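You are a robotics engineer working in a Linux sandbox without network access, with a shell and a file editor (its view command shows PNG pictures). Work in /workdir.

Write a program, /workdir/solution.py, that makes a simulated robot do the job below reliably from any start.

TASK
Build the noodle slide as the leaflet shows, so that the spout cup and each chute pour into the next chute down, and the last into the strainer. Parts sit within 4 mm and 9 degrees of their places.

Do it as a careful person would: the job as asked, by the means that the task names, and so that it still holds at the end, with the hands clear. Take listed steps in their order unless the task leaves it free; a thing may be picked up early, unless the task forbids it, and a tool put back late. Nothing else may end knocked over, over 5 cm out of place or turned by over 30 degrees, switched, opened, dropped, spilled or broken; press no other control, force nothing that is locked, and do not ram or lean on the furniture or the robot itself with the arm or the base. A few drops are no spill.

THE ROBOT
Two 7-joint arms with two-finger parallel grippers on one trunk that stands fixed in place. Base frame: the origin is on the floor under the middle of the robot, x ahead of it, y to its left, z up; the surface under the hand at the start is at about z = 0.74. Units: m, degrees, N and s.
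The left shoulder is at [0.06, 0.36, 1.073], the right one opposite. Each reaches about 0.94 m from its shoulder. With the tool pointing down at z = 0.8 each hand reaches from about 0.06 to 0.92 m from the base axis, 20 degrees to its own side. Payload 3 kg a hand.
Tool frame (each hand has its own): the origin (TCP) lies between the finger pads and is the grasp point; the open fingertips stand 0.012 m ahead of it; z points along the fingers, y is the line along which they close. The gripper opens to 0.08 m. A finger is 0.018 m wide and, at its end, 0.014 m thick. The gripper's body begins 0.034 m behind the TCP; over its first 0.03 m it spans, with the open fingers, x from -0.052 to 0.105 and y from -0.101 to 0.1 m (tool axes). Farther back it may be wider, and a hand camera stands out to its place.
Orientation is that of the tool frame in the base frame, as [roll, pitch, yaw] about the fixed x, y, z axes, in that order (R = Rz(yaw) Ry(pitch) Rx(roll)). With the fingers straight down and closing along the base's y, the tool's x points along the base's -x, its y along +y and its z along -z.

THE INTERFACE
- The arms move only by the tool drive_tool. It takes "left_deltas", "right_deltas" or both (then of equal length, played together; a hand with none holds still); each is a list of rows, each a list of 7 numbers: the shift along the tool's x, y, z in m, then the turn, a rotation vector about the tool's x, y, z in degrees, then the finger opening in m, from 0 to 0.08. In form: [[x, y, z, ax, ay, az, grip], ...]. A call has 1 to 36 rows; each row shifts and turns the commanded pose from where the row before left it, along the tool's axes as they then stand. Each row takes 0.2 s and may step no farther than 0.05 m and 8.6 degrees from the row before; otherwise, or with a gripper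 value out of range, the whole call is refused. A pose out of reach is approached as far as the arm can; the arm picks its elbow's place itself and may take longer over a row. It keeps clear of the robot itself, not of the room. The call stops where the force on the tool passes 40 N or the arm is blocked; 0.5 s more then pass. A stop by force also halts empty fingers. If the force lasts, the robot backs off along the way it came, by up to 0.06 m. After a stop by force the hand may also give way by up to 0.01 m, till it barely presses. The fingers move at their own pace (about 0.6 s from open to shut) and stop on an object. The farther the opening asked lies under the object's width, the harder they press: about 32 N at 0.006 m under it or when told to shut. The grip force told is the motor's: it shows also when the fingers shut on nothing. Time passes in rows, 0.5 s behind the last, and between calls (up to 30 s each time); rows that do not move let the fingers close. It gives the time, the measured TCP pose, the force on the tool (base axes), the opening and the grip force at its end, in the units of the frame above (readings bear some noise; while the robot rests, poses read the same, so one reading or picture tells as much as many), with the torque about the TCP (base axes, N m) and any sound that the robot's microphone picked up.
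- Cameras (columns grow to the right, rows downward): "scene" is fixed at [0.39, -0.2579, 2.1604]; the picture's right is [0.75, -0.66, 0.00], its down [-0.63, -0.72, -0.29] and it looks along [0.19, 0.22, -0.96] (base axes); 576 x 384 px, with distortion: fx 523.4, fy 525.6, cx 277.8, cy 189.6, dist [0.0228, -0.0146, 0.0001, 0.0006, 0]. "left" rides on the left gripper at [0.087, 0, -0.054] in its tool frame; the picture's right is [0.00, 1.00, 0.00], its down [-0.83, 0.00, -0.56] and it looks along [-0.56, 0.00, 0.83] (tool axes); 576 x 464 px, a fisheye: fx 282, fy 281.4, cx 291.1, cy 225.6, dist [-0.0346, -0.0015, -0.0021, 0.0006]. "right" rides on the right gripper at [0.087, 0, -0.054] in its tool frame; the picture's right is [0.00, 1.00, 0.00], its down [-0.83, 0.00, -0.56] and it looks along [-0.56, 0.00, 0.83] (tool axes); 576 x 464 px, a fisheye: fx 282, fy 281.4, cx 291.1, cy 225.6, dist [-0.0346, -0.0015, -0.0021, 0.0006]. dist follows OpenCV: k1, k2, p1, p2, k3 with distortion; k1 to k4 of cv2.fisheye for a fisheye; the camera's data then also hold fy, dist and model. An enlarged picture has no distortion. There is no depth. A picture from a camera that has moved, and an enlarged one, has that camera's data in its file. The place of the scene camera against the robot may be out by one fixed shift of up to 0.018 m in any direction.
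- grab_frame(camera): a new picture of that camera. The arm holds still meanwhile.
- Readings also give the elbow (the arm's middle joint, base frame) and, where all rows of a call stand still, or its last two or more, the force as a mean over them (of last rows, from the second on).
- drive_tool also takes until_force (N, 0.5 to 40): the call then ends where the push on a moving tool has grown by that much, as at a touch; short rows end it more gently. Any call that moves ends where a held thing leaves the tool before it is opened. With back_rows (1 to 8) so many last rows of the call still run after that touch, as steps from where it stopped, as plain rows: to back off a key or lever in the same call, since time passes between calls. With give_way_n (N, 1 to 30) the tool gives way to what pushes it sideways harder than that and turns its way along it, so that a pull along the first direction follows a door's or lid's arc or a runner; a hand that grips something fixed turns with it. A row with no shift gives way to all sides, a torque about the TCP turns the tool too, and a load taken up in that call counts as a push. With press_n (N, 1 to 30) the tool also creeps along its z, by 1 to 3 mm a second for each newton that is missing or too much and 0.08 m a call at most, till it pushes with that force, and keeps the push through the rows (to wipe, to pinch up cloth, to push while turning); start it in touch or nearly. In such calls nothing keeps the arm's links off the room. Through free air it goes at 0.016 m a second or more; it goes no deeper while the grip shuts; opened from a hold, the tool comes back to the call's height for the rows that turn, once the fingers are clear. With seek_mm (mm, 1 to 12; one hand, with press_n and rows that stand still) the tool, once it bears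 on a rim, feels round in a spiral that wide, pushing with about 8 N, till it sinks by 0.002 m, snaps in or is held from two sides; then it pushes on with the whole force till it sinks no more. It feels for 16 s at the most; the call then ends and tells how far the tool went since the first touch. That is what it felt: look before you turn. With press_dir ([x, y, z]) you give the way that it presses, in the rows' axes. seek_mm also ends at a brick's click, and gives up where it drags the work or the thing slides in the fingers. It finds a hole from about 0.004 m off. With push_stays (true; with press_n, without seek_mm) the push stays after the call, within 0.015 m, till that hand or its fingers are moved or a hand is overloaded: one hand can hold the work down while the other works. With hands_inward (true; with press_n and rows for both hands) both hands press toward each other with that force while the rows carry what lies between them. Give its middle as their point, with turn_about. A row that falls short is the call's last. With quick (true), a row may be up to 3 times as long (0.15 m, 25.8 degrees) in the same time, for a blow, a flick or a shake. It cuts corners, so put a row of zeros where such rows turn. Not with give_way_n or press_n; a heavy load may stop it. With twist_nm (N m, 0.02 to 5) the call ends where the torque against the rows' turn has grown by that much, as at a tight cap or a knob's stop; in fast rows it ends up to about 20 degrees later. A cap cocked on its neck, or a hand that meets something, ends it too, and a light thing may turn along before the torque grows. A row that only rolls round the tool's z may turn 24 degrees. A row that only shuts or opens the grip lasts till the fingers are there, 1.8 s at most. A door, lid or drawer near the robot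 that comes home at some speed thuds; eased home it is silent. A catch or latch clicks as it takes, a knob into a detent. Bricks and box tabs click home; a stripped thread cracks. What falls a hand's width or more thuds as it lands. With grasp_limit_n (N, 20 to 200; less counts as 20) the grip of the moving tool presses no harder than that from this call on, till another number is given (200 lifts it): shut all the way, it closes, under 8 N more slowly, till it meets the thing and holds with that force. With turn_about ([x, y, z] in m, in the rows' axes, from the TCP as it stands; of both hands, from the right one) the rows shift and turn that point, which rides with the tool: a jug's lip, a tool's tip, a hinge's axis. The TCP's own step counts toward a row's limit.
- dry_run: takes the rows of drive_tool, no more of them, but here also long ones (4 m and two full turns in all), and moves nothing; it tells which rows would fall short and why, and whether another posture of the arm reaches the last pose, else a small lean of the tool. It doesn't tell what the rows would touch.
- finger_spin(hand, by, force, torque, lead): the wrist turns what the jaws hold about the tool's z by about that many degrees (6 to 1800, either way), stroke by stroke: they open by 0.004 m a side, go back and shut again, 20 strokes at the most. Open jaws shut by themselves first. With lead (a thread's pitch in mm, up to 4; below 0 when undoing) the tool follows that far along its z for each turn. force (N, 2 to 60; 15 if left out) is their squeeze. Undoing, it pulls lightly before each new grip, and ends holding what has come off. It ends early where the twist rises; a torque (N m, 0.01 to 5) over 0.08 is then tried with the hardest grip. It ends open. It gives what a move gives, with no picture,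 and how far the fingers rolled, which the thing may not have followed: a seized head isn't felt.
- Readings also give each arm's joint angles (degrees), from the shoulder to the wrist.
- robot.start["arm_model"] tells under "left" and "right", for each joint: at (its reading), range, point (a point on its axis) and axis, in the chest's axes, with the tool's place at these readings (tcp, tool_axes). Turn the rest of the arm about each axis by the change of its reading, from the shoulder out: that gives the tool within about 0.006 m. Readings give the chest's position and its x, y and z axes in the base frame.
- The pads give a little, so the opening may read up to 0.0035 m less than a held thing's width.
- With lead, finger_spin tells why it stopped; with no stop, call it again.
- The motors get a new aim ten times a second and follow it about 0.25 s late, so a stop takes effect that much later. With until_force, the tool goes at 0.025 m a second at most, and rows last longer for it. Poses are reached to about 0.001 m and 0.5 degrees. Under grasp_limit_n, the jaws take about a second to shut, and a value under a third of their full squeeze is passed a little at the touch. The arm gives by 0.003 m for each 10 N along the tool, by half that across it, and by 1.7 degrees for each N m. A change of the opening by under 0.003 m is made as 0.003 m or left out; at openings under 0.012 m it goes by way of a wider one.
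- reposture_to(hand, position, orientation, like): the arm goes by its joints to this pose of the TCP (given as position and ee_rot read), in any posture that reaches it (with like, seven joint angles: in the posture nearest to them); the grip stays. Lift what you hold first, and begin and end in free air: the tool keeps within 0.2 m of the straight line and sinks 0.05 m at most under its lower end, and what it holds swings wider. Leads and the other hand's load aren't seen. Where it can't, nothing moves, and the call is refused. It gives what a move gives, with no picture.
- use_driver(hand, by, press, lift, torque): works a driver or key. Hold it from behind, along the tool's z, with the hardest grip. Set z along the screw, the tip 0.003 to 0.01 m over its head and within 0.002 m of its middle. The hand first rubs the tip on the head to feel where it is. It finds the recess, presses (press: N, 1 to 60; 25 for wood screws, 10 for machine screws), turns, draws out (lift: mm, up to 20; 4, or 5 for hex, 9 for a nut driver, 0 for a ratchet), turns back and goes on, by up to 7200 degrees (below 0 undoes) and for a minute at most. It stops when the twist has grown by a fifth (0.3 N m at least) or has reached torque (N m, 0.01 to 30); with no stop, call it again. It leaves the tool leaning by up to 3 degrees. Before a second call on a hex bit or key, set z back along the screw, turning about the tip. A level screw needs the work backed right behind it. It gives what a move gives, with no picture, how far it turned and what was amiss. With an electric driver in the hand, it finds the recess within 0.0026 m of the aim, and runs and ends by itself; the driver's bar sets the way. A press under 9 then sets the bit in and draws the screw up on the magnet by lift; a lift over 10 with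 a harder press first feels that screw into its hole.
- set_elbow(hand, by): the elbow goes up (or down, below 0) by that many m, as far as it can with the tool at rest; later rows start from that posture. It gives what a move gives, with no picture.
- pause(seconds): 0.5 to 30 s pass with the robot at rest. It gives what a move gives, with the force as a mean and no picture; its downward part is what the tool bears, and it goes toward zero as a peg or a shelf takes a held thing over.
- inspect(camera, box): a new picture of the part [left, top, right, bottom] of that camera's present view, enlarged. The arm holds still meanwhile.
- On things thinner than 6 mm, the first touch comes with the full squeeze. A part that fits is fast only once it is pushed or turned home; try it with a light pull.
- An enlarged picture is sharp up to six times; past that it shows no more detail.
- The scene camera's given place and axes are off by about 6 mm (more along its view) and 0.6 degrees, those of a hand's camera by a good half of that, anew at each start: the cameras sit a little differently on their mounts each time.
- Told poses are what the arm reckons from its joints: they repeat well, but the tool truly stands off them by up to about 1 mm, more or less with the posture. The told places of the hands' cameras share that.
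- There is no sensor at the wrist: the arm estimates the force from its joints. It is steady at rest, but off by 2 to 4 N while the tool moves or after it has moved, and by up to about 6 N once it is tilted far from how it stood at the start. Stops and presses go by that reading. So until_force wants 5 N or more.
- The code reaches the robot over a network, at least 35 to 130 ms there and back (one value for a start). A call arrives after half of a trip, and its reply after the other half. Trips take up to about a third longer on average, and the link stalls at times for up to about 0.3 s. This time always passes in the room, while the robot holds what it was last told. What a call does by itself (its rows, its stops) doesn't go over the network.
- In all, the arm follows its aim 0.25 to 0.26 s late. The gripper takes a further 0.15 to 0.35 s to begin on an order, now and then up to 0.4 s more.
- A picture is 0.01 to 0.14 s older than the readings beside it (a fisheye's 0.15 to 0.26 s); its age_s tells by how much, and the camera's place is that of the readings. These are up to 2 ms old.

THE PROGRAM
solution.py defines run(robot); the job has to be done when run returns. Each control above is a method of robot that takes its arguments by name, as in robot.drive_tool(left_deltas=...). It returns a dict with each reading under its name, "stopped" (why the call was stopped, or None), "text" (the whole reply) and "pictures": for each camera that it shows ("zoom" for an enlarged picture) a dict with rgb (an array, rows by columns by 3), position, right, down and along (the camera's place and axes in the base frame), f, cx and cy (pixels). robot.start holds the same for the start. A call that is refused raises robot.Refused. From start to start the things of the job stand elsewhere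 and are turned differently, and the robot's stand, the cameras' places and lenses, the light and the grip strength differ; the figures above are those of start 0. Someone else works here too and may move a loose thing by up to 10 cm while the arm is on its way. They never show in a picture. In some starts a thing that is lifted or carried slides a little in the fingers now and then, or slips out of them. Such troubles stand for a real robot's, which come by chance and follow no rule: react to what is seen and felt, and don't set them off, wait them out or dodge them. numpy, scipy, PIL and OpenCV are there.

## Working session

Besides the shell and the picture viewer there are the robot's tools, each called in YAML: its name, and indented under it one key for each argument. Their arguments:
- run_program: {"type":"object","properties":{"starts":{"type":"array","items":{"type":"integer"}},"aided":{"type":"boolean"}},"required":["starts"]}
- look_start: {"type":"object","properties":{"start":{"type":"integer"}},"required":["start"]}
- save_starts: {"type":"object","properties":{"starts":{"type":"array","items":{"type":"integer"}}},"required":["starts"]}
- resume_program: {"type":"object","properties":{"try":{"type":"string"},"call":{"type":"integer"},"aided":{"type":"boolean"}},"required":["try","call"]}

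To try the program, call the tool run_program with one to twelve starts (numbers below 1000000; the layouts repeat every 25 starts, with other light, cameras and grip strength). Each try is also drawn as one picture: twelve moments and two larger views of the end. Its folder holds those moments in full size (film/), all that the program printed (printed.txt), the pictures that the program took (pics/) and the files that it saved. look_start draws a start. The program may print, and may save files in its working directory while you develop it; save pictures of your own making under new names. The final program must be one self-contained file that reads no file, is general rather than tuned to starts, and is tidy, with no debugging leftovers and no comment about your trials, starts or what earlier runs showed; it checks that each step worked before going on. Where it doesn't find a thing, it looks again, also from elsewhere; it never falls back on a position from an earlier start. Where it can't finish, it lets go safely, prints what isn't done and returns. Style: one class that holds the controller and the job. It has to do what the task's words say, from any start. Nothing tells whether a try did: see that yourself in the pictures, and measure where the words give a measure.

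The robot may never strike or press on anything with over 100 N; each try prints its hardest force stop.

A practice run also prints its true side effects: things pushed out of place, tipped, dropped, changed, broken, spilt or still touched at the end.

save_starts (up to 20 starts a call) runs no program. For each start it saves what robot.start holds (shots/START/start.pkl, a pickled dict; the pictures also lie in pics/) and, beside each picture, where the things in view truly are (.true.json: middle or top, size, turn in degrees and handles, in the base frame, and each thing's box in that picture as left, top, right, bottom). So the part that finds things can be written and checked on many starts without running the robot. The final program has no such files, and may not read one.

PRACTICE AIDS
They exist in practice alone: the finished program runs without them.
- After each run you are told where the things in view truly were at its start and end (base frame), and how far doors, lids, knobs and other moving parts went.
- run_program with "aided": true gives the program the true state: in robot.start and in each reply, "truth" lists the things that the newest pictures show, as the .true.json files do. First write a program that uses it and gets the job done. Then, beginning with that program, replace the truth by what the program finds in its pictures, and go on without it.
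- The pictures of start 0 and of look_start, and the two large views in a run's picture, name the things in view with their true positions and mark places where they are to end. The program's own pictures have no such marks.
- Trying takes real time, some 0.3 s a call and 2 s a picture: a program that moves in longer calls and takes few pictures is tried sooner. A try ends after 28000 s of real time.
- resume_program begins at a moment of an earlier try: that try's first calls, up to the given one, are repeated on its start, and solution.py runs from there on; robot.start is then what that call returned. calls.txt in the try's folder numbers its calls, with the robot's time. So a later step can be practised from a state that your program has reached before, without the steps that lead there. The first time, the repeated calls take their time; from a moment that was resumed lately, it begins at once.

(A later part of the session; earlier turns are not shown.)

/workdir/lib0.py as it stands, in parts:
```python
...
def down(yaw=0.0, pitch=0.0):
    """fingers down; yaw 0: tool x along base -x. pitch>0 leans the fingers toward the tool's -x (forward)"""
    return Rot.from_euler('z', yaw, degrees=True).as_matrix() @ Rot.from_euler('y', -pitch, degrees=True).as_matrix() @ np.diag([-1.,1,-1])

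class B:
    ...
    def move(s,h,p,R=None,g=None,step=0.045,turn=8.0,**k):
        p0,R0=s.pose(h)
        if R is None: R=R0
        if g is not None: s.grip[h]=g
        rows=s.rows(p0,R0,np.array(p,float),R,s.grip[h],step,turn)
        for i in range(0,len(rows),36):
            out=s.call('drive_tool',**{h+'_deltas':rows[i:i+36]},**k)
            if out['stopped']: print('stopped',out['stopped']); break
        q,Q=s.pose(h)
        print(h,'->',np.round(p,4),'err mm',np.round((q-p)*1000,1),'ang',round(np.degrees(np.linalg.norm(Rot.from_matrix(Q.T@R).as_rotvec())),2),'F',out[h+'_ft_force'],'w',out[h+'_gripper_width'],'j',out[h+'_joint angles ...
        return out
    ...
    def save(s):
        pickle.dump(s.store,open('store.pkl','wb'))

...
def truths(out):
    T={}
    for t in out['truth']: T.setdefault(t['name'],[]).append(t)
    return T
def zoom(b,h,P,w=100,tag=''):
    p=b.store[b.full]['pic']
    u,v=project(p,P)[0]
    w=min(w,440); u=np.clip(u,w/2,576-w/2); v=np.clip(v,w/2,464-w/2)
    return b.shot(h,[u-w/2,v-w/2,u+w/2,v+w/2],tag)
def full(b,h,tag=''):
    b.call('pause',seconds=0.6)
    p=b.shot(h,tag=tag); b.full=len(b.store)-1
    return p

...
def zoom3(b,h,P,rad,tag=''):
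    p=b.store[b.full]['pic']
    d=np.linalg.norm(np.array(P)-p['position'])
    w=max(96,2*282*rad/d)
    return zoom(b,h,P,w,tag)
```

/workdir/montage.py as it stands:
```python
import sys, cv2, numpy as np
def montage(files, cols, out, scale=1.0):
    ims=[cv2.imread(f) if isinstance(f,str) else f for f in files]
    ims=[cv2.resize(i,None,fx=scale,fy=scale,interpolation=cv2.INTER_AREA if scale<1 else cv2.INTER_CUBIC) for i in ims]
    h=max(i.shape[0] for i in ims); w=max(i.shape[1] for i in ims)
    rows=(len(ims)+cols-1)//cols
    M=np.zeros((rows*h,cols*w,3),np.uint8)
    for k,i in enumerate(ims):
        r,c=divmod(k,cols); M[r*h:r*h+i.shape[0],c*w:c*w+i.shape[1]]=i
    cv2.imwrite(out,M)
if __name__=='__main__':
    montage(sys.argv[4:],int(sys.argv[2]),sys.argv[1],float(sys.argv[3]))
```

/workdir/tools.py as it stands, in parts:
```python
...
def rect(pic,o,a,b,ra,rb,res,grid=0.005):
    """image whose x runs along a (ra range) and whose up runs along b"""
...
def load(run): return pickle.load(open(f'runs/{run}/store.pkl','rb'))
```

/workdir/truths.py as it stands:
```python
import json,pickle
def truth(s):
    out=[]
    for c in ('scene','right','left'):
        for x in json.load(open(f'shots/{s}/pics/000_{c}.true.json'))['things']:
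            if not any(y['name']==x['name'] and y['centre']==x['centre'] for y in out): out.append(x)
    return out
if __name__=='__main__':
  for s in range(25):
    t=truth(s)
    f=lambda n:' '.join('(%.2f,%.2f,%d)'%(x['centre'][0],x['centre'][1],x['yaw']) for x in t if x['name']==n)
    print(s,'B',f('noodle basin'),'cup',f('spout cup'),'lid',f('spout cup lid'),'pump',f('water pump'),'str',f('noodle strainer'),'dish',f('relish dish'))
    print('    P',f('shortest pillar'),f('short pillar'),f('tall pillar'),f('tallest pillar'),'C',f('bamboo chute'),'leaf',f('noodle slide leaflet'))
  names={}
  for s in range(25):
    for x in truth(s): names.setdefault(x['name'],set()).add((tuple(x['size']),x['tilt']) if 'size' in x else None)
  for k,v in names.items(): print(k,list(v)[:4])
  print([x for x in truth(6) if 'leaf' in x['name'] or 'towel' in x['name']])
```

```bash
cd /workdir; cut -c1-700 $(ls -d runs/* | tail -1)/printed.txt | head -24
```

```text
left -> [0.5 0.4 1.1] err mm [0.1 0.5 0.1] ang 0.17 F [-0.2, -1.3, -1.6] w 0.08 j [-1.4, -19.5, -3.6, 135.0, -1.2, 64.6, -4.3]
right -> [ 0.7  -0.1   0.95] err mm [ 0.4 -0.2  0. ] ang 0.14 F [-0.3, -2.2, 1.1] w 0.08 j [17.2, 32.0, 5.9, 91.1, -3.8, 57.2, 24.3]
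first tool [ 0.4 -0.2  0. ] [-0.1  0.1  0. ] cam [ 0.57 -0.36 -0.21] [-0.11  0.14  0.03] 2.7 5.7
[0, 0, 0] tool [ 0.1 -0.2  0. ] [-0.  -0.   0.1] cam [ 0.47 -0.8   0.24] [-0.03  0.04  0.02] 3.6 8.6
[0, 0, 0] tool [ 0.1 -0.2  0. ] [-0.  -0.   0.1] cam [ 0.46 -0.81  0.24] [-0.04  0.04  0.02] 4.6 11.6
[0.001, 0, 0] tool [-0.5  0.4  0.2] [-0.  -0.   0.1] cam [-0.44 -0.09  0.23] [-0.04  0.05  0.04] 5.5 15.4
[0.001, 0, 0] tool [-2.2  0.2  0.5] [-0. -0.  0.] cam [-1.62 -0.3   0.56] [-0.02  0.03  0.02] 6.5 18.2
[-0.001, 0, 0] tool [-1.1 -0.3  0.2] [-0.  -0.   0.1] cam [-1.05 -0.82  0.43] [-0.03  0.05  0.01] 7.5 20.8
[-0.001, 0, 0] tool [ 0.2 -0.4 -0.1] [-0.  -0.   0.1] cam [ 0.34 -0.98  0.11] [-0.03  0.06  0.03] 8.4 23.3
[0, 0.001, 0] tool [0.2 1.2 0.3] [-0.  -0.   0.1] cam [0.25 0.42 0.13] [-0.04  0.05  0.04] 9.4 25.4
[0, -0.001, 0] tool [ 0.3 -0.5  0. ] [-0. -0.  0.] cam [ 0.57 -1.11  0.24] [-0.03  0.04  0.01] 10.4 27.6
[0, 0, 0.03] tool [  0.7  -0.1 -29. ] [-0. -0.  0.] cam [  0.95  -0.71 -29.88] [-0.03  0.05  0.01] 11.3 30.1
[0, 0, -0.03] tool [-0.2  0.  -0.2] [-0.   0.1  0. ] cam [ 0.3  -0.58  0.69] [-0.04  0.    0.04] 12.3 32.6
[0.03, 0, 0] tool [-29.7   0.   -0.1] [-0.  -0.1  0. ] cam [-29.56  -1.01   0.57] [-0.03 -0.04  0.01] 13.3 35.1
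[-0.03, 0, 0] tool [-0.2 -0.6  0.7] [-0.   0.1  0. ] cam [ 0.28 -1.41  0.6 ] [-0.03  0.13  0.01] 14.2 37.3
[0, 0.03, 0] tool [ 0.7 29.2  0.5] [-0.  -0.   0.1] cam [ 0.95 28.72  0.72] [-0.03  0.05  0.03] 15.9 40.4
[0, -0.03, 0] tool [0.2 0.7 0.4] [-0.  -0.   0.1] cam [0.45 0.4  0.33] [-0.05  0.05  0.03] 17.7 44.0
pause tool [0.2 0.8 0.4] [-0.  -0.   0.1] cam [0.46 0.31 0.44] [-0.03  0.04  0.02] 19.4 47.3
{'stopped': None, 'text': 'right hand would fall short: row 2, 3 (row 2: the arm is stretched; short by 0.081 m and 0.0 degrees; no clear posture reaches the last pose from here)', 'right hand would fall short': 'row 2, 3 (row 2: the arm is stretched; short by 0.081 m and 0.0 degrees; no clear posture reaches the last pose from here)', 'truth': [{'name': 'noodle basin', 'centre': [0.765, 0.031, 0.756], 'size': [0.3, 0.22, 0.032], 'yaw': -92.0, 'tilt': 0, 'foot_top_z': [0.74, 0.772]}, {'name': 'shortest pillar', 'centre': [0.724, 0.476, 0.769], 'size': [0.026, 0.026, 0.05], 'yaw': 2.0, 'tilt': 0, 'foot_top_z': [0.744, 0.794]}, {'name': 'short pillar', 'centre': [0.668, 0.473, 0.793], 'size': 
{'stopped': None, 'text': 'every row is in reach', 'every row is in reach': '', 'truth': [{'name': 'noodle basin', 'centre': [0.765, 0.031, 0.756], 'size': [0.3, 0.22, 0.032], 'yaw': -92.0, 'tilt': 0, 'foot_top_z': [0.74, 0.772]}, {'name': 'shortest pillar', 'centre': [0.724, 0.476, 0.769], 'size': [0.026, 0.026, 0.05], 'yaw': 2.0, 'tilt': 0, 'foot_top_z': [0.744, 0.794]}, {'name': 'short pillar', 'centre': [0.668, 0.473, 0.793], 'size': [0.026, 0.026, 0.099], 'yaw': 2.0, 'tilt': 0, 'foot_top_z': [0.744, 0.843]}, {'name': 'tall pillar', 'centre': [0.612, 0.471, 0.818], 'size': [0.026, 0.026, 0.148], 'yaw': 2.0, 'tilt': 0, 'foot_top_z': [0.744, 0.892]}, {'name': 'tallest pillar', 'centre':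 [0
{'stopped': None, 'text': 'every row is in reach', 'every row is in reach': '', 'truth': [{'name': 'noodle basin', 'centre': [0.765, 0.031, 0.756], 'size': [0.3, 0.22, 0.032], 'yaw': -92.0, 'tilt': 0, 'foot_top_z': [0.74, 0.772]}, {'name': 'shortest pillar', 'centre': [0.724, 0.476, 0.769], 'size': [0.026, 0.026, 0.05], 'yaw': 2.0, 'tilt': 0, 'foot_top_z': [0.744, 0.794]}, {'name': 'short pillar', 'centre': [0.668, 0.473, 0.793], 'size': [0.026, 0.026, 0.099], 'yaw': 2.0, 'tilt': 0, 'foot_top_z': [0.744, 0.843]}, {'name': 'tall pillar', 'centre': [0.612, 0.471, 0.818], 'size': [0.026, 0.026, 0.148], 'yaw': 2.0, 'tilt': 0, 'foot_top_z': [0.744, 0.892]}, {'name': 'tallest pillar', 'centre': [0
clock: 20.9
left_position: [0.5002, 0.4003, 1.1001]
left_ee_rot: [-180.0, 0.0, -180.0]
```

```bash
cd /workdir; cat > colours.py <<'E'
from dims import *
from tools import *
from truths import truth
import matplotlib; matplotlib.use('Agg')
E
python3 colours.py 2>&1 | tail -1; python3 - <<'E'
from dims import *
from tools import *
from truths import truth
ims=[]
for s in (0,3,6,10,13,15,17,21):
    st=pickle.load(open(f'shots/{s}/start.pkl','rb'))
    L=rect(st['pictures']['left'],[0,0,0.745],[0,-1,0],[1,0,0],(-.65,0.05),(.42,1.15),0.002,0.05)
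    R=rect(st['pictures']['right'],[0,0,0.745],[0,-1,0],[1,0,0],(0.05,.65),(.42,1.15),0.002,0.05)
    ims.append(np.concatenate([L,R],1))
montage(ims,3,'v/a.png')
E
```

```text
ModuleNotFoundError: No module named 'matplotlib'
```

View /workdir/v/a.png

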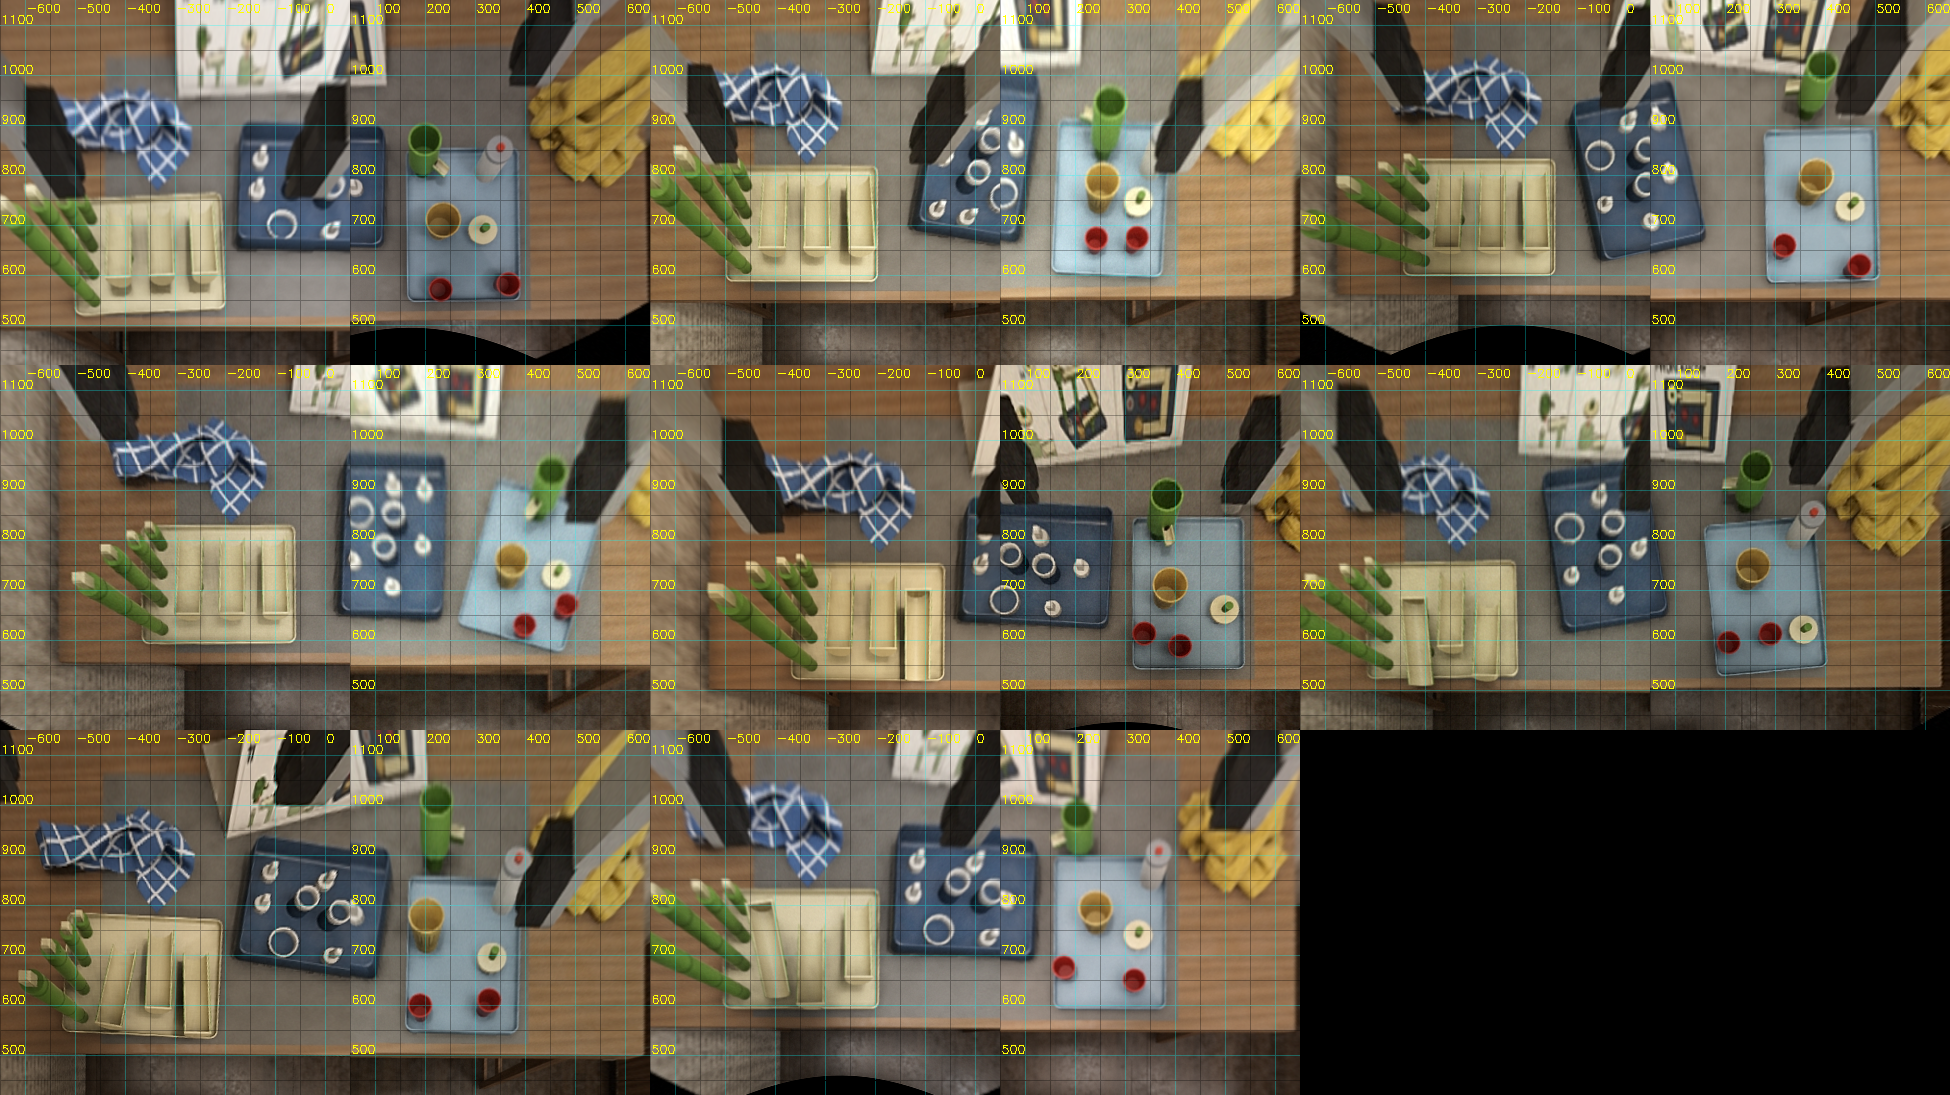

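```bash
cd /workdir; sed -i "s/^        print(h,'->'/        if getattr(s,'loud',True): print(h,'->'/" lib0.py; cat lib0.py > solution.py; cat >> solution.py <<'E'

def run(robot):
    b=B(robot); b.loud=False
    T=truths(robot.start)
    B0=np.array(T['noodle basin'][0]['centre']); by=B0[1]
    b.move('left',[0.5,0.45,1.1],down(0))
    for p,yaw in (([0.58,-0.15,1.02],0),([0.62,by+0.02,0.98],-50),([0.64,by-0.33,0.98],55)):
        b.move('right',p,down(yaw)); full(b,'right'); zoom3(b,'right',B0,0.14)
    b.move('right',[0.7,by,1.08],down(0,20)); full(b,'right'); zoom(b,'right',[1.08,by+0.03,0.87],220)
    b.move('right',[0.5,-0.45,1.1],down(0))
    for p,yaw in (([0.56,by+0.28,1.04],0),([0.62,by,0.96],65),([0.62,by+0.38,1.04],-50)):
        b.move('left',p,down(yaw)); full(b,'left'); zoom3(b,'left',B0,0.14)
    b.save()
E
```

```text
(no output)
```

run_program:
  starts: [0,3,6,10,13,15,17,20]
  aided: true

```text
start 0: the program ran to its end; ended at 33 s after 30 calls; force stops 0; side effects: none; picture: runs/013_start0/film.png
truly, at the start (base frame, m): noodle basin middle [0.765, 0.031, 0.756], turned -92.0 degrees; shortest pillar middle [0.724, 0.476, 0.769], turned 2.0 degrees; short pillar middle [0.668, 0.473, 0.793], turned 2.0 degrees; tall pillar middle [0.612, 0.471, 0.818], turned 2.0 degrees; tallest pillar middle [0.556, 0.468, 0.836], turned 2.0 degrees; bamboo chute middle [0.648, 0.251, 0.77], turned 2.0 degrees; bamboo chute middle [0.644, 0.327, 0.77], turned 2.0 degrees; bamboo chute middle [0.641, 0.403, 0.77], turned 2.0 degrees; spout cup middle [0.802, -0.202, 0.775], turned -128.0 degrees; spout cup lid middle [0.684, -0.308, 0.756], turned 176.0 degrees; water pump middle [0.804, -0.319, 0.771], turned 115.0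 degrees; noodle strainer middle [0.69, -0.225, 0.764], turned -180.0 degrees; relish dish middle [0.568, -0.222, 0.757], turned 70.0 degrees; relish dish middle [0.577, -0.347, 0.757], turned 42.0 degrees; blue tray middle [0.695, -0.27, 0.747], turned -90.0 degrees; cream tray middle [0.645, 0.357, 0.747], turned 2.0 degrees
truly, at the end (base frame, m): noodle basin middle [0.765, 0.031, 0.756], turned -92.0 degrees; shortest pillar middle [0.724, 0.476, 0.769], turned 2.0 degrees; short pillar middle [0.668, 0.473, 0.793], turned 2.0 degrees; tall pillar middle [0.612, 0.471, 0.818], turned 2.0 degrees; tallest pillar middle [0.556, 0.468, 0.836], turned 2.0 degrees; bamboo chute middle [0.648, 0.251, 0.77], turned 2.0 degrees; bamboo chute middle [0.644, 0.327, 0.77], turned 2.0 degrees; bamboo chute middle [0.641, 0.403, 0.77], turned 2.0 degrees; spout cup middle [0.802, -0.202, 0.775], turned -128.0 degrees; spout cup lid middle [0.684, -0.308, 0.756], turned 176.0 degrees; water pump middle [0.804, -0.319, 0.771], turned 115.0 degrees; noodle strainer middle [0.69, -0.225, 0.764], turned -180.0 degrees; relish dish middle [0.568, -0.222, 0.757], turned 70.0 degrees; relish dish middle [0.577, -0.347, 0.757], turned 42.0 degrees; cream tray middle [0.645, 0.357, 0.747], turned 2.0 degrees; tea towel middle [0.895, 0.433, 0.757], its own corners [[0.934, 0.561, 0.741], [0.906, 0.468, 0.741], [0.786, 0.341, 0.741], [0.999, 0.377, 0.741]], 30% lying open

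start 3: the program ran to its end; ended at 30 s after 30 calls; force stops 0; side effects: none; picture: runs/013_start3/film.png
truly, at the start (base frame, m): noodle basin middle [0.827, -0.001, 0.756], turned -10.0 degrees; shortest pillar middle [0.789, 0.465, 0.769], turned 0.0 degrees; short pillar middle [0.733, 0.465, 0.793], turned 0.0 degrees; tall pillar middle [0.677, 0.465, 0.818], turned 0.0 degrees; tallest pillar middle [0.621, 0.465, 0.836], turned 0.0 degrees; bamboo chute middle [0.703, 0.244, 0.77], turned 0.0 degrees; bamboo chute middle [0.703, 0.32, 0.77], turned 0.0 degrees; bamboo chute middle [0.703, 0.396, 0.77], turned 0.0 degrees; spout cup middle [0.853, -0.244, 0.775], turned 54.0 degrees; spout cup lid middle [0.736, -0.323, 0.756], turned 177.0 degrees; water pump middle [0.811, -0.351, 0.771], turned 150.0 degrees; noodle strainer middle [0.745, -0.246, 0.764], turned 79.0 degrees; relish dish middle [0.654, -0.237, 0.757], turned 122.0 degrees; relish dish middle [0.655, -0.313, 0.757], turned 107.0 degrees; cream tray middle [0.705, 0.35, 0.747], turned 0.0 degrees; blue tray middle [0.744, -0.268, 0.747], turned -93.0 degrees
truly, at the end (base frame, m): noodle basin middle [0.827, -0.001, 0.756], turned -10.0 degrees; shortest pillar middle [0.789, 0.465, 0.769], turned 0.0 degrees; short pillar middle [0.733, 0.465, 0.793], turned 0.0 degrees; tall pillar middle [0.677, 0.465, 0.818], turned 0.0 degrees; tallest pillar middle [0.621, 0.465, 0.836], turned 0.0 degrees; bamboo chute middle [0.703, 0.244, 0.77], turned 0.0 degrees; bamboo chute middle [0.703, 0.32, 0.77], turned 0.0 degrees; bamboo chute middle [0.703, 0.396, 0.77], turned 0.0 degrees; spout cup middle [0.853, -0.244, 0.775], turned 54.0 degrees; spout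 cup lid middle [0.736, -0.323, 0.756], turned 177.0 degrees; water pump middle [0.811, -0.351, 0.771], turned 150.0 degrees; noodle strainer middle [0.745, -0.246, 0.764], turned 79.0 degrees; relish dish middle [0.654, -0.237, 0.757], turned 122.0 degrees; relish dish middle [0.655, -0.313, 0.757], turned 107.0 degrees; cream tray middle [0.705, 0.35, 0.747], turned 0.0 degrees; tea towel middle [0.946, 0.433, 0.757], its own corners [[0.984, 0.561, 0.741], [0.956, 0.467, 0.741], [0.836, 0.34, 0.741], [1.049, 0.377, 0.741]], 30% lying open

start 6: the program ran to its end; ended at 30 s after 30 calls; force stops 0; side effects: none; picture: runs/013_start6/film.png
truly, at the start (base frame, m): noodle basin middle [0.791, -0.022, 0.756], turned -167.0 degrees; shortest pillar middle [0.793, 0.407, 0.769], turned 0.0 degrees; short pillar middle [0.737, 0.407, 0.793], turned 0.0 degrees; tall pillar middle [0.681, 0.407, 0.818], turned 0.0 degrees; tallest pillar middle [0.625, 0.407, 0.836], turned 0.0 degrees; bamboo chute middle [0.708, 0.186, 0.77], turned 0.0 degrees; bamboo chute middle [0.707, 0.262, 0.77], turned 0.0 degrees; bamboo chute middle [0.707, 0.338, 0.77], turned 0.0 degrees; spout cup middle [0.934, -0.348, 0.771], turned 84.0 degrees; spout cup lid middle [0.73, -0.44, 0.756], turned -179.0 degrees; water pump middle [0.939, -0.443, 0.768], turned 55.0 degrees; noodle strainer middle [0.762, -0.36, 0.764], turned -98.0 degrees; relish dish middle [0.646, -0.307, 0.757], turned 10.0 degrees; relish dish middle [0.607, -0.447, 0.757], turned -59.0 degrees; cream tray middle [0.709, 0.292, 0.747], turned 0.0 degrees; tea towel middle [0.946, 0.333, 0.757], its own corners [[0.984, 0.461, 0.741], [0.956, 0.367, 0.741], [0.836, 0.24, 0.741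], [1.049, 0.277, 0.741]], 30% lying open
truly, at the end (base frame, m): noodle basin middle [0.791, -0.022, 0.756], turned -167.0 degrees; shortest pillar middle [0.793, 0.407, 0.769], turned 0.0 degrees; short pillar middle [0.737, 0.407, 0.793], turned 0.0 degrees; tall pillar middle [0.681, 0.407, 0.818], turned 0.0 degrees; tallest pillar middle [0.625, 0.407, 0.836], turned 0.0 degrees; bamboo chute middle [0.708, 0.186, 0.77], turned 0.0 degrees; bamboo chute middle [0.707, 0.262, 0.77], turned 0.0 degrees; bamboo chute middle [0.707, 0.338, 0.77], turned 0.0 degrees; spout cup middle [0.934, -0.348, 0.771], turned 84.0 degrees; spout cup lid middle [0.73, -0.44, 0.756], turned -179.0 degrees; water pump middle [0.939, -0.443, 0.768], turned 55.0 degrees; noodle strainer middle [0.762, -0.36, 0.764], turned -98.0 degrees; relish dish middle [0.646, -0.307, 0.757], turned 10.0 degrees; relish dish middle [0.607, -0.447, 0.757], turned -59.0 degrees; cream tray middle [0.709, 0.292, 0.747], turned 0.0 degrees; tea towel middle [0.946, 0.333, 0.757], its own corners [[0.984, 0.461, 0.741], [0.956, 0.367, 0.741], [0.836, 0.24, 0.741], [1.049, 0.277, 0.741]], 30% lying open

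start 10: the program ran to its end; ended at 31 s after 30 calls; force stops 0; side effects: none; picture: runs/013_start10/film.png
truly, at the start (base frame, m): noodle basin middle [0.796, -0.132, 0.756], turned 178.0 degrees; shortest pillar middle [0.789, 0.33, 0.769], turned 1.0 degrees; short pillar middle [0.733, 0.329, 0.793], turned 1.0 degrees; tall pillar middle [0.677, 0.328, 0.818], turned 1.0 degrees; tallest pillar middle [0.621, 0.328, 0.836], turned 1.0 degrees; bamboo chute middle [0.706, 0.108, 0.77], turned 1.0 degrees; bamboo chute middle [0.705, 0.184, 0.77], turned 1.0 degrees; bamboo chute middle [0.704, 0.26, 0.77], turned 1.0 degrees; spout cup middle [0.85, -0.424, 0.775], turned 142.0 degrees; spout cup lid middle [0.728, -0.463, 0.756], turned 164.0 degrees; water pump middle [0.934, -0.513, 0.768], turned -4.0 degrees; noodle strainer middle [0.729, -0.368, 0.764], turned -101.0 degrees; relish dish middle [0.618, -0.395, 0.757], turned -170.0 degrees; relish dish middle [0.657, -0.476, 0.757], turned 76.0 degrees; cream tray middle [0.706, 0.214, 0.747], turned 1.0 degrees
truly, at the end (base frame, m): noodle basin middle [0.796, -0.132, 0.756], turned 178.0 degrees; shortest pillar middle [0.789, 0.33, 0.769], turned 1.0 degrees; short pillar middle [0.733, 0.329, 0.793], turned 1.0 degrees; tall pillar middle [0.677, 0.328, 0.818], turned 1.0 degrees; tallest pillar middle [0.621, 0.328, 0.836], turned 1.0 degrees; bamboo chute middle [0.706, 0.108, 0.77], turned 1.0 degrees; bamboo chute middle [0.705, 0.184, 0.77], turned 1.0 degrees; bamboo chute middle [0.704, 0.26, 0.77], turned 1.0 degrees; spout cup middle [0.85, -0.424, 0.775], turned 142.0 degrees; spout cup lid middle [0.728, -0.463, 0.756], turned 164.0 degrees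; water pump middle [0.934, -0.513, 0.768], turned -4.0 degrees; noodle strainer middle [0.729, -0.368, 0.764], turned -101.0 degrees; relish dish middle [0.618, -0.395, 0.757], turned -170.0 degrees; relish dish middle [0.657, -0.476, 0.757], turned 76.0 degrees; cream tray middle [0.706, 0.214, 0.747], turned 1.0 degrees; tea towel middle [0.946, 0.283, 0.757], its own corners [[0.984, 0.411, 0.741], [0.956, 0.317, 0.741], [0.836, 0.19, 0.741], [1.049, 0.227, 0.741]], 30% lying open

start 13: the program ran to its end; ended at 32 s after 30 calls; force stops 0; side effects: none; picture: runs/013_start13/film.png
truly, at the start (base frame, m): noodle basin middle [0.743, -0.119, 0.756], turned -93.0 degrees; shortest pillar middle [0.722, 0.326, 0.769], turned 0.0 degrees; short pillar middle [0.666, 0.327, 0.793], turned 0.0 degrees; tall pillar middle [0.61, 0.327, 0.818], turned 0.0 degrees; tallest pillar middle [0.554, 0.327, 0.836], turned 0.0 degrees; bamboo chute middle [0.594, 0.121, 0.771], turned -178.0 degrees; bamboo chute middle [0.636, 0.182, 0.77], turned 0.0 degrees; bamboo chute middle [0.636, 0.258, 0.77], turned 0.0 degrees; spout cup middle [0.81, -0.367, 0.775], turned -165.0 degrees; spout cup lid middle [0.662, -0.49, 0.756], turned -69.0 degrees; water pump middle [0.887, -0.514, 0.768], turned -61.0 degrees; noodle strainer middle [0.69, -0.375, 0.764], turned 180.0 degrees; relish dish middle [0.586, -0.397, 0.757], turned 73.0 degrees; relish dish middle [0.609, -0.331, 0.757], turned -2.0 degrees; cream tray middle [0.637, 0.212, 0.747], turned 0.0 degrees; blue tray middle [0.695, -0.42, 0.747], turned -90.0 degrees
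truly, at the end (base frame, m): noodle basin middle [0.743, -0.119, 0.756], turned -93.0 degrees; shortest pillar middle [0.722, 0.326, 0.769], turned 0.0 degrees; short pillar middle [0.666, 0.327, 0.793], turned 0.0 degrees; tall pillar middle [0.61, 0.327, 0.818], turned 0.0 degrees; tallest pillar middle [0.554, 0.327, 0.836], turned 0.0 degrees; bamboo chute middle [0.594, 0.121, 0.771], turned -178.0 degrees; bamboo chute middle [0.636, 0.182, 0.77], turned 0.0 degrees; bamboo chute middle [0.636, 0.258, 0.77], turned 0.0 degrees; spout cup middle [0.81, -0.367, 0.775], turned -165.0 degrees; spout cup lid middle [0.662, -0.49, 0.756], turned -69.0 degrees; water pump middle [0.887, -0.514, 0.768], turned -61.0 degrees; noodle strainer middle [0.69, -0.375, 0.764], turned 180.0 degrees; relish dish middle [0.586, -0.397, 0.757], turned 73.0 degrees; relish dish middle [0.609, -0.331, 0.757], turned -2.0 degrees; cream tray middle [0.637, 0.212, 0.747], turned 0.0 degrees; tea towel middle [0.896, 0.283, 0.757], its own corners [[0.934, 0.411, 0.741], [0.906, 0.317, 0.741], [0.786, 0.19, 0.741], [0.999, 0.227, 0.741]], 30% lying open

start 15: the program ran to its end; ended at 36 s after 30 calls; force stops 0; side effects: none; picture: runs/013_start15/film.png
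truly, at the start (base frame, m): noodle basin middle [0.78, 0.041, 0.756], turned -171.0 degrees; shortest pillar middle [0.723, 0.485, 0.769], turned 1.0 degrees; short pillar middle [0.667, 0.484, 0.793], turned 1.0 degrees; tall pillar middle [0.611, 0.483, 0.818], turned 1.0 degrees; tallest pillar middle [0.555, 0.481, 0.836], turned 1.0 degrees; bamboo chute middle [0.589, 0.274, 0.77], turned -1.0 degrees; bamboo chute middle [0.641, 0.338, 0.77], turned 1.0 degrees; bamboo chute middle [0.583, 0.4, 0.77], turned -178.0 degrees; spout cup middle [0.881, -0.233, 0.771], turned 85.0 degrees; spout cup lid middle [0.619, -0.355, 0.756], turned 165.0 degrees; water pump middle [0.807, -0.347, 0.771], turned 35.0 degrees; noodle strainer middle [0.725, -0.246, 0.764], turned -160.0 degrees; relish dish middle [0.59, -0.204, 0.757], turned 28.0 degrees; relish dish middle [0.606, -0.283, 0.757], turned 90.0 degrees; blue tray middle [0.686, -0.281, 0.747], turned -85.0 degrees; cream tray middle [0.642, 0.368, 0.747], turned 1.0 degrees
truly, at the end (base frame, m): noodle basin middle [0.78, 0.041, 0.756], turned -171.0 degrees; shortest pillar middle [0.723, 0.485, 0.769], turned 1.0 degrees; short pillar middle [0.667, 0.484, 0.793], turned 1.0 degrees; tall pillar middle [0.611, 0.483, 0.818], turned 1.0 degrees; tallest pillar middle [0.555, 0.481, 0.836], turned 1.0 degrees; bamboo chute middle [0.589, 0.274, 0.77], turned -1.0 degrees; bamboo chute middle [0.641, 0.338, 0.77], turned 1.0 degrees; bamboo chute middle [0.583, 0.4, 0.77], turned -178.0 degrees; spout cup middle [0.881, -0.233, 0.771], turned 85.0 degrees; spout cup lid middle [0.619, -0.355, 0.756], turned 165.0 degrees; water pump middle [0.807, -0.347, 0.771], turned 35.0 degrees; noodle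 strainer middle [0.725, -0.246, 0.764], turned -160.0 degrees; relish dish middle [0.59, -0.204, 0.757], turned 28.0 degrees; relish dish middle [0.606, -0.283, 0.757], turned 90.0 degrees; cream tray middle [0.642, 0.368, 0.747], turned 1.0 degrees; tea towel middle [0.896, 0.433, 0.757], its own corners [[0.934, 0.561, 0.741], [0.906, 0.467, 0.741], [0.786, 0.34, 0.741], [0.999, 0.377, 0.741]], 30% lying open

start 17: the program ran to its end; ended at 31 s after 30 calls; force stops 0; side effects: none; picture: runs/013_start17/film.png
truly, at the start (base frame, m): noodle basin middle [0.778, 0.029, 0.756], turned -99.0 degrees; shortest pillar middle [0.745, 0.48, 0.769], turned -2.0 degrees; short pillar middle [0.689, 0.482, 0.793], turned -2.0 degrees; tall pillar middle [0.633, 0.484, 0.818], turned -2.0 degrees; tallest pillar middle [0.577, 0.487, 0.836], turned -2.0 degrees; bamboo chute middle [0.611, 0.273, 0.77], turned -1.0 degrees; bamboo chute middle [0.653, 0.338, 0.77], turned -2.0 degrees; bamboo chute middle [0.623, 0.413, 0.77], turned -10.0 degrees; spout cup middle [0.889, -0.229, 0.771], turned -90.0 degrees; spout cup lid middle [0.687, -0.329, 0.756], turned 179.0 degrees; water pump middle [0.805, -0.353, 0.771], turned -122.0 degrees; noodle strainer middle [0.727, -0.201, 0.764], turned 64.0 degrees; relish dish middle [0.581, -0.191, 0.757], turned -61.0 degrees; relish dish middle [0.592, -0.317, 0.757], turned 179.0 degrees; blue tray middle [0.693, -0.274, 0.747], turned -91.0 degrees; cream tray middle [0.656, 0.368, 0.747], turned -2.0 degrees
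truly, at the end (base frame, m): noodle basin middle [0.778, 0.029, 0.756], turned -99.0 degrees; shortest pillar middle [0.745, 0.48, 0.769], turned -2.0 degrees; short pillar middle [0.689, 0.482, 0.793], turned -2.0 degrees; tall pillar middle [0.633, 0.484, 0.818], turned -2.0 degrees; tallest pillar middle [0.577, 0.487, 0.836], turned -2.0 degrees; bamboo chute middle [0.611, 0.273, 0.77], turned -1.0 degrees; bamboo chute middle [0.653, 0.338, 0.77], turned -2.0 degrees; bamboo chute middle [0.623, 0.413, 0.77], turned -10.0 degrees; spout cup middle [0.889, -0.229, 0.771], turned -90.0 degrees; spout cup lid middle [0.687, -0.329, 0.756], turned 179.0 degrees; water pump middle [0.805, -0.353, 0.771], turned -122.0 degrees; noodle strainer middle [0.727, -0.201, 0.764], turned 64.0 degrees; relish dish middle [0.581, -0.191, 0.757], turned -61.0 degrees; relish dish middle [0.592, -0.317, 0.757], turned 179.0 degrees; cream tray middle [0.656, 0.368, 0.747], turned -2.0 degrees; tea towel middle [0.895, 0.433, 0.757], its own corners [[0.934, 0.561, 0.741], [0.906, 0.468, 0.741], [0.786, 0.341, 0.741], [0.999, 0.377, 0.741]], 30% lying open

start 20: the program ran to its end; ended at 35 s after 30 calls; force stops 0; side effects: none; picture: runs/013_start20/film.png
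truly, at the start (base frame, m): noodle basin middle [0.792, -0.067, 0.756], turned -94.0 degrees; shortest pillar middle [0.784, 0.38, 0.769], turned 2.0 degrees; short pillar middle [0.728, 0.378, 0.793], turned 2.0 degrees; tall pillar middle [0.673, 0.376, 0.818], turned 2.0 degrees; tallest pillar middle [0.617, 0.373, 0.836], turned 2.0 degrees; bamboo chute middle [0.707, 0.156, 0.77], turned 2.0 degrees; bamboo chute middle [0.651, 0.226, 0.77], turned -170.0 degrees; bamboo chute middle [0.711, 0.319, 0.77], turned 175.0 degrees; spout cup middle [0.925, -0.288, 0.771], turned -24.0 degrees; spout cup lid middle [0.74, -0.425, 0.756], turned 180.0 degrees; water pump middle [0.815, -0.419, 0.771], turned -61.0 degrees; noodle strainer middle [0.797, -0.302, 0.764], turned 70.0 degrees; relish dish middle [0.651, -0.37, 0.757], turned -35.0 degrees; relish dish middle [0.623, -0.452, 0.757], turned -97.0 degrees; cream tray middle [0.705, 0.262, 0.747], turned 2.0 degrees; blue tray middle [0.745, -0.37, 0.747], turned -90.0 degrees
truly, at the end (base frame, m): noodle basin middle [0.792, -0.067, 0.756], turned -94.0 degrees; shortest pillar middle [0.784, 0.38, 0.769], turned 2.0 degrees; short pillar middle [0.728, 0.378, 0.793], turned 2.0 degrees; tall pillar middle [0.673, 0.376, 0.818], turned 2.0 degrees; tallest pillar middle [0.617, 0.373, 0.836], turned 2.0 degrees; bamboo chute middle [0.707, 0.156, 0.77], turned 2.0 degrees; bamboo chute middle [0.651, 0.226, 0.77], turned -170.0 degrees; bamboo chute middle [0.711, 0.319, 0.77], turned 175.0 degrees; spout cup middle [0.925, -0.288, 0.771], turned -24.0 degrees; spout cup lid middle [0.74, -0.425, 0.756], turned 180.0 degrees; water pump middle [0.815, -0.419, 0.771], turned -61.0 degrees;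 noodle strainer middle [0.797, -0.302, 0.764], turned 70.0 degrees; relish dish middle [0.651, -0.37, 0.757], turned -35.0 degrees; relish dish middle [0.623, -0.452, 0.757], turned -97.0 degrees; cream tray middle [0.705, 0.262, 0.747], turned 2.0 degrees; tea towel middle [0.946, 0.333, 0.757], its own corners [[0.984, 0.461, 0.741], [0.956, 0.367, 0.741], [0.836, 0.24, 0.741], [1.049, 0.277, 0.741]], 30% lying open
```

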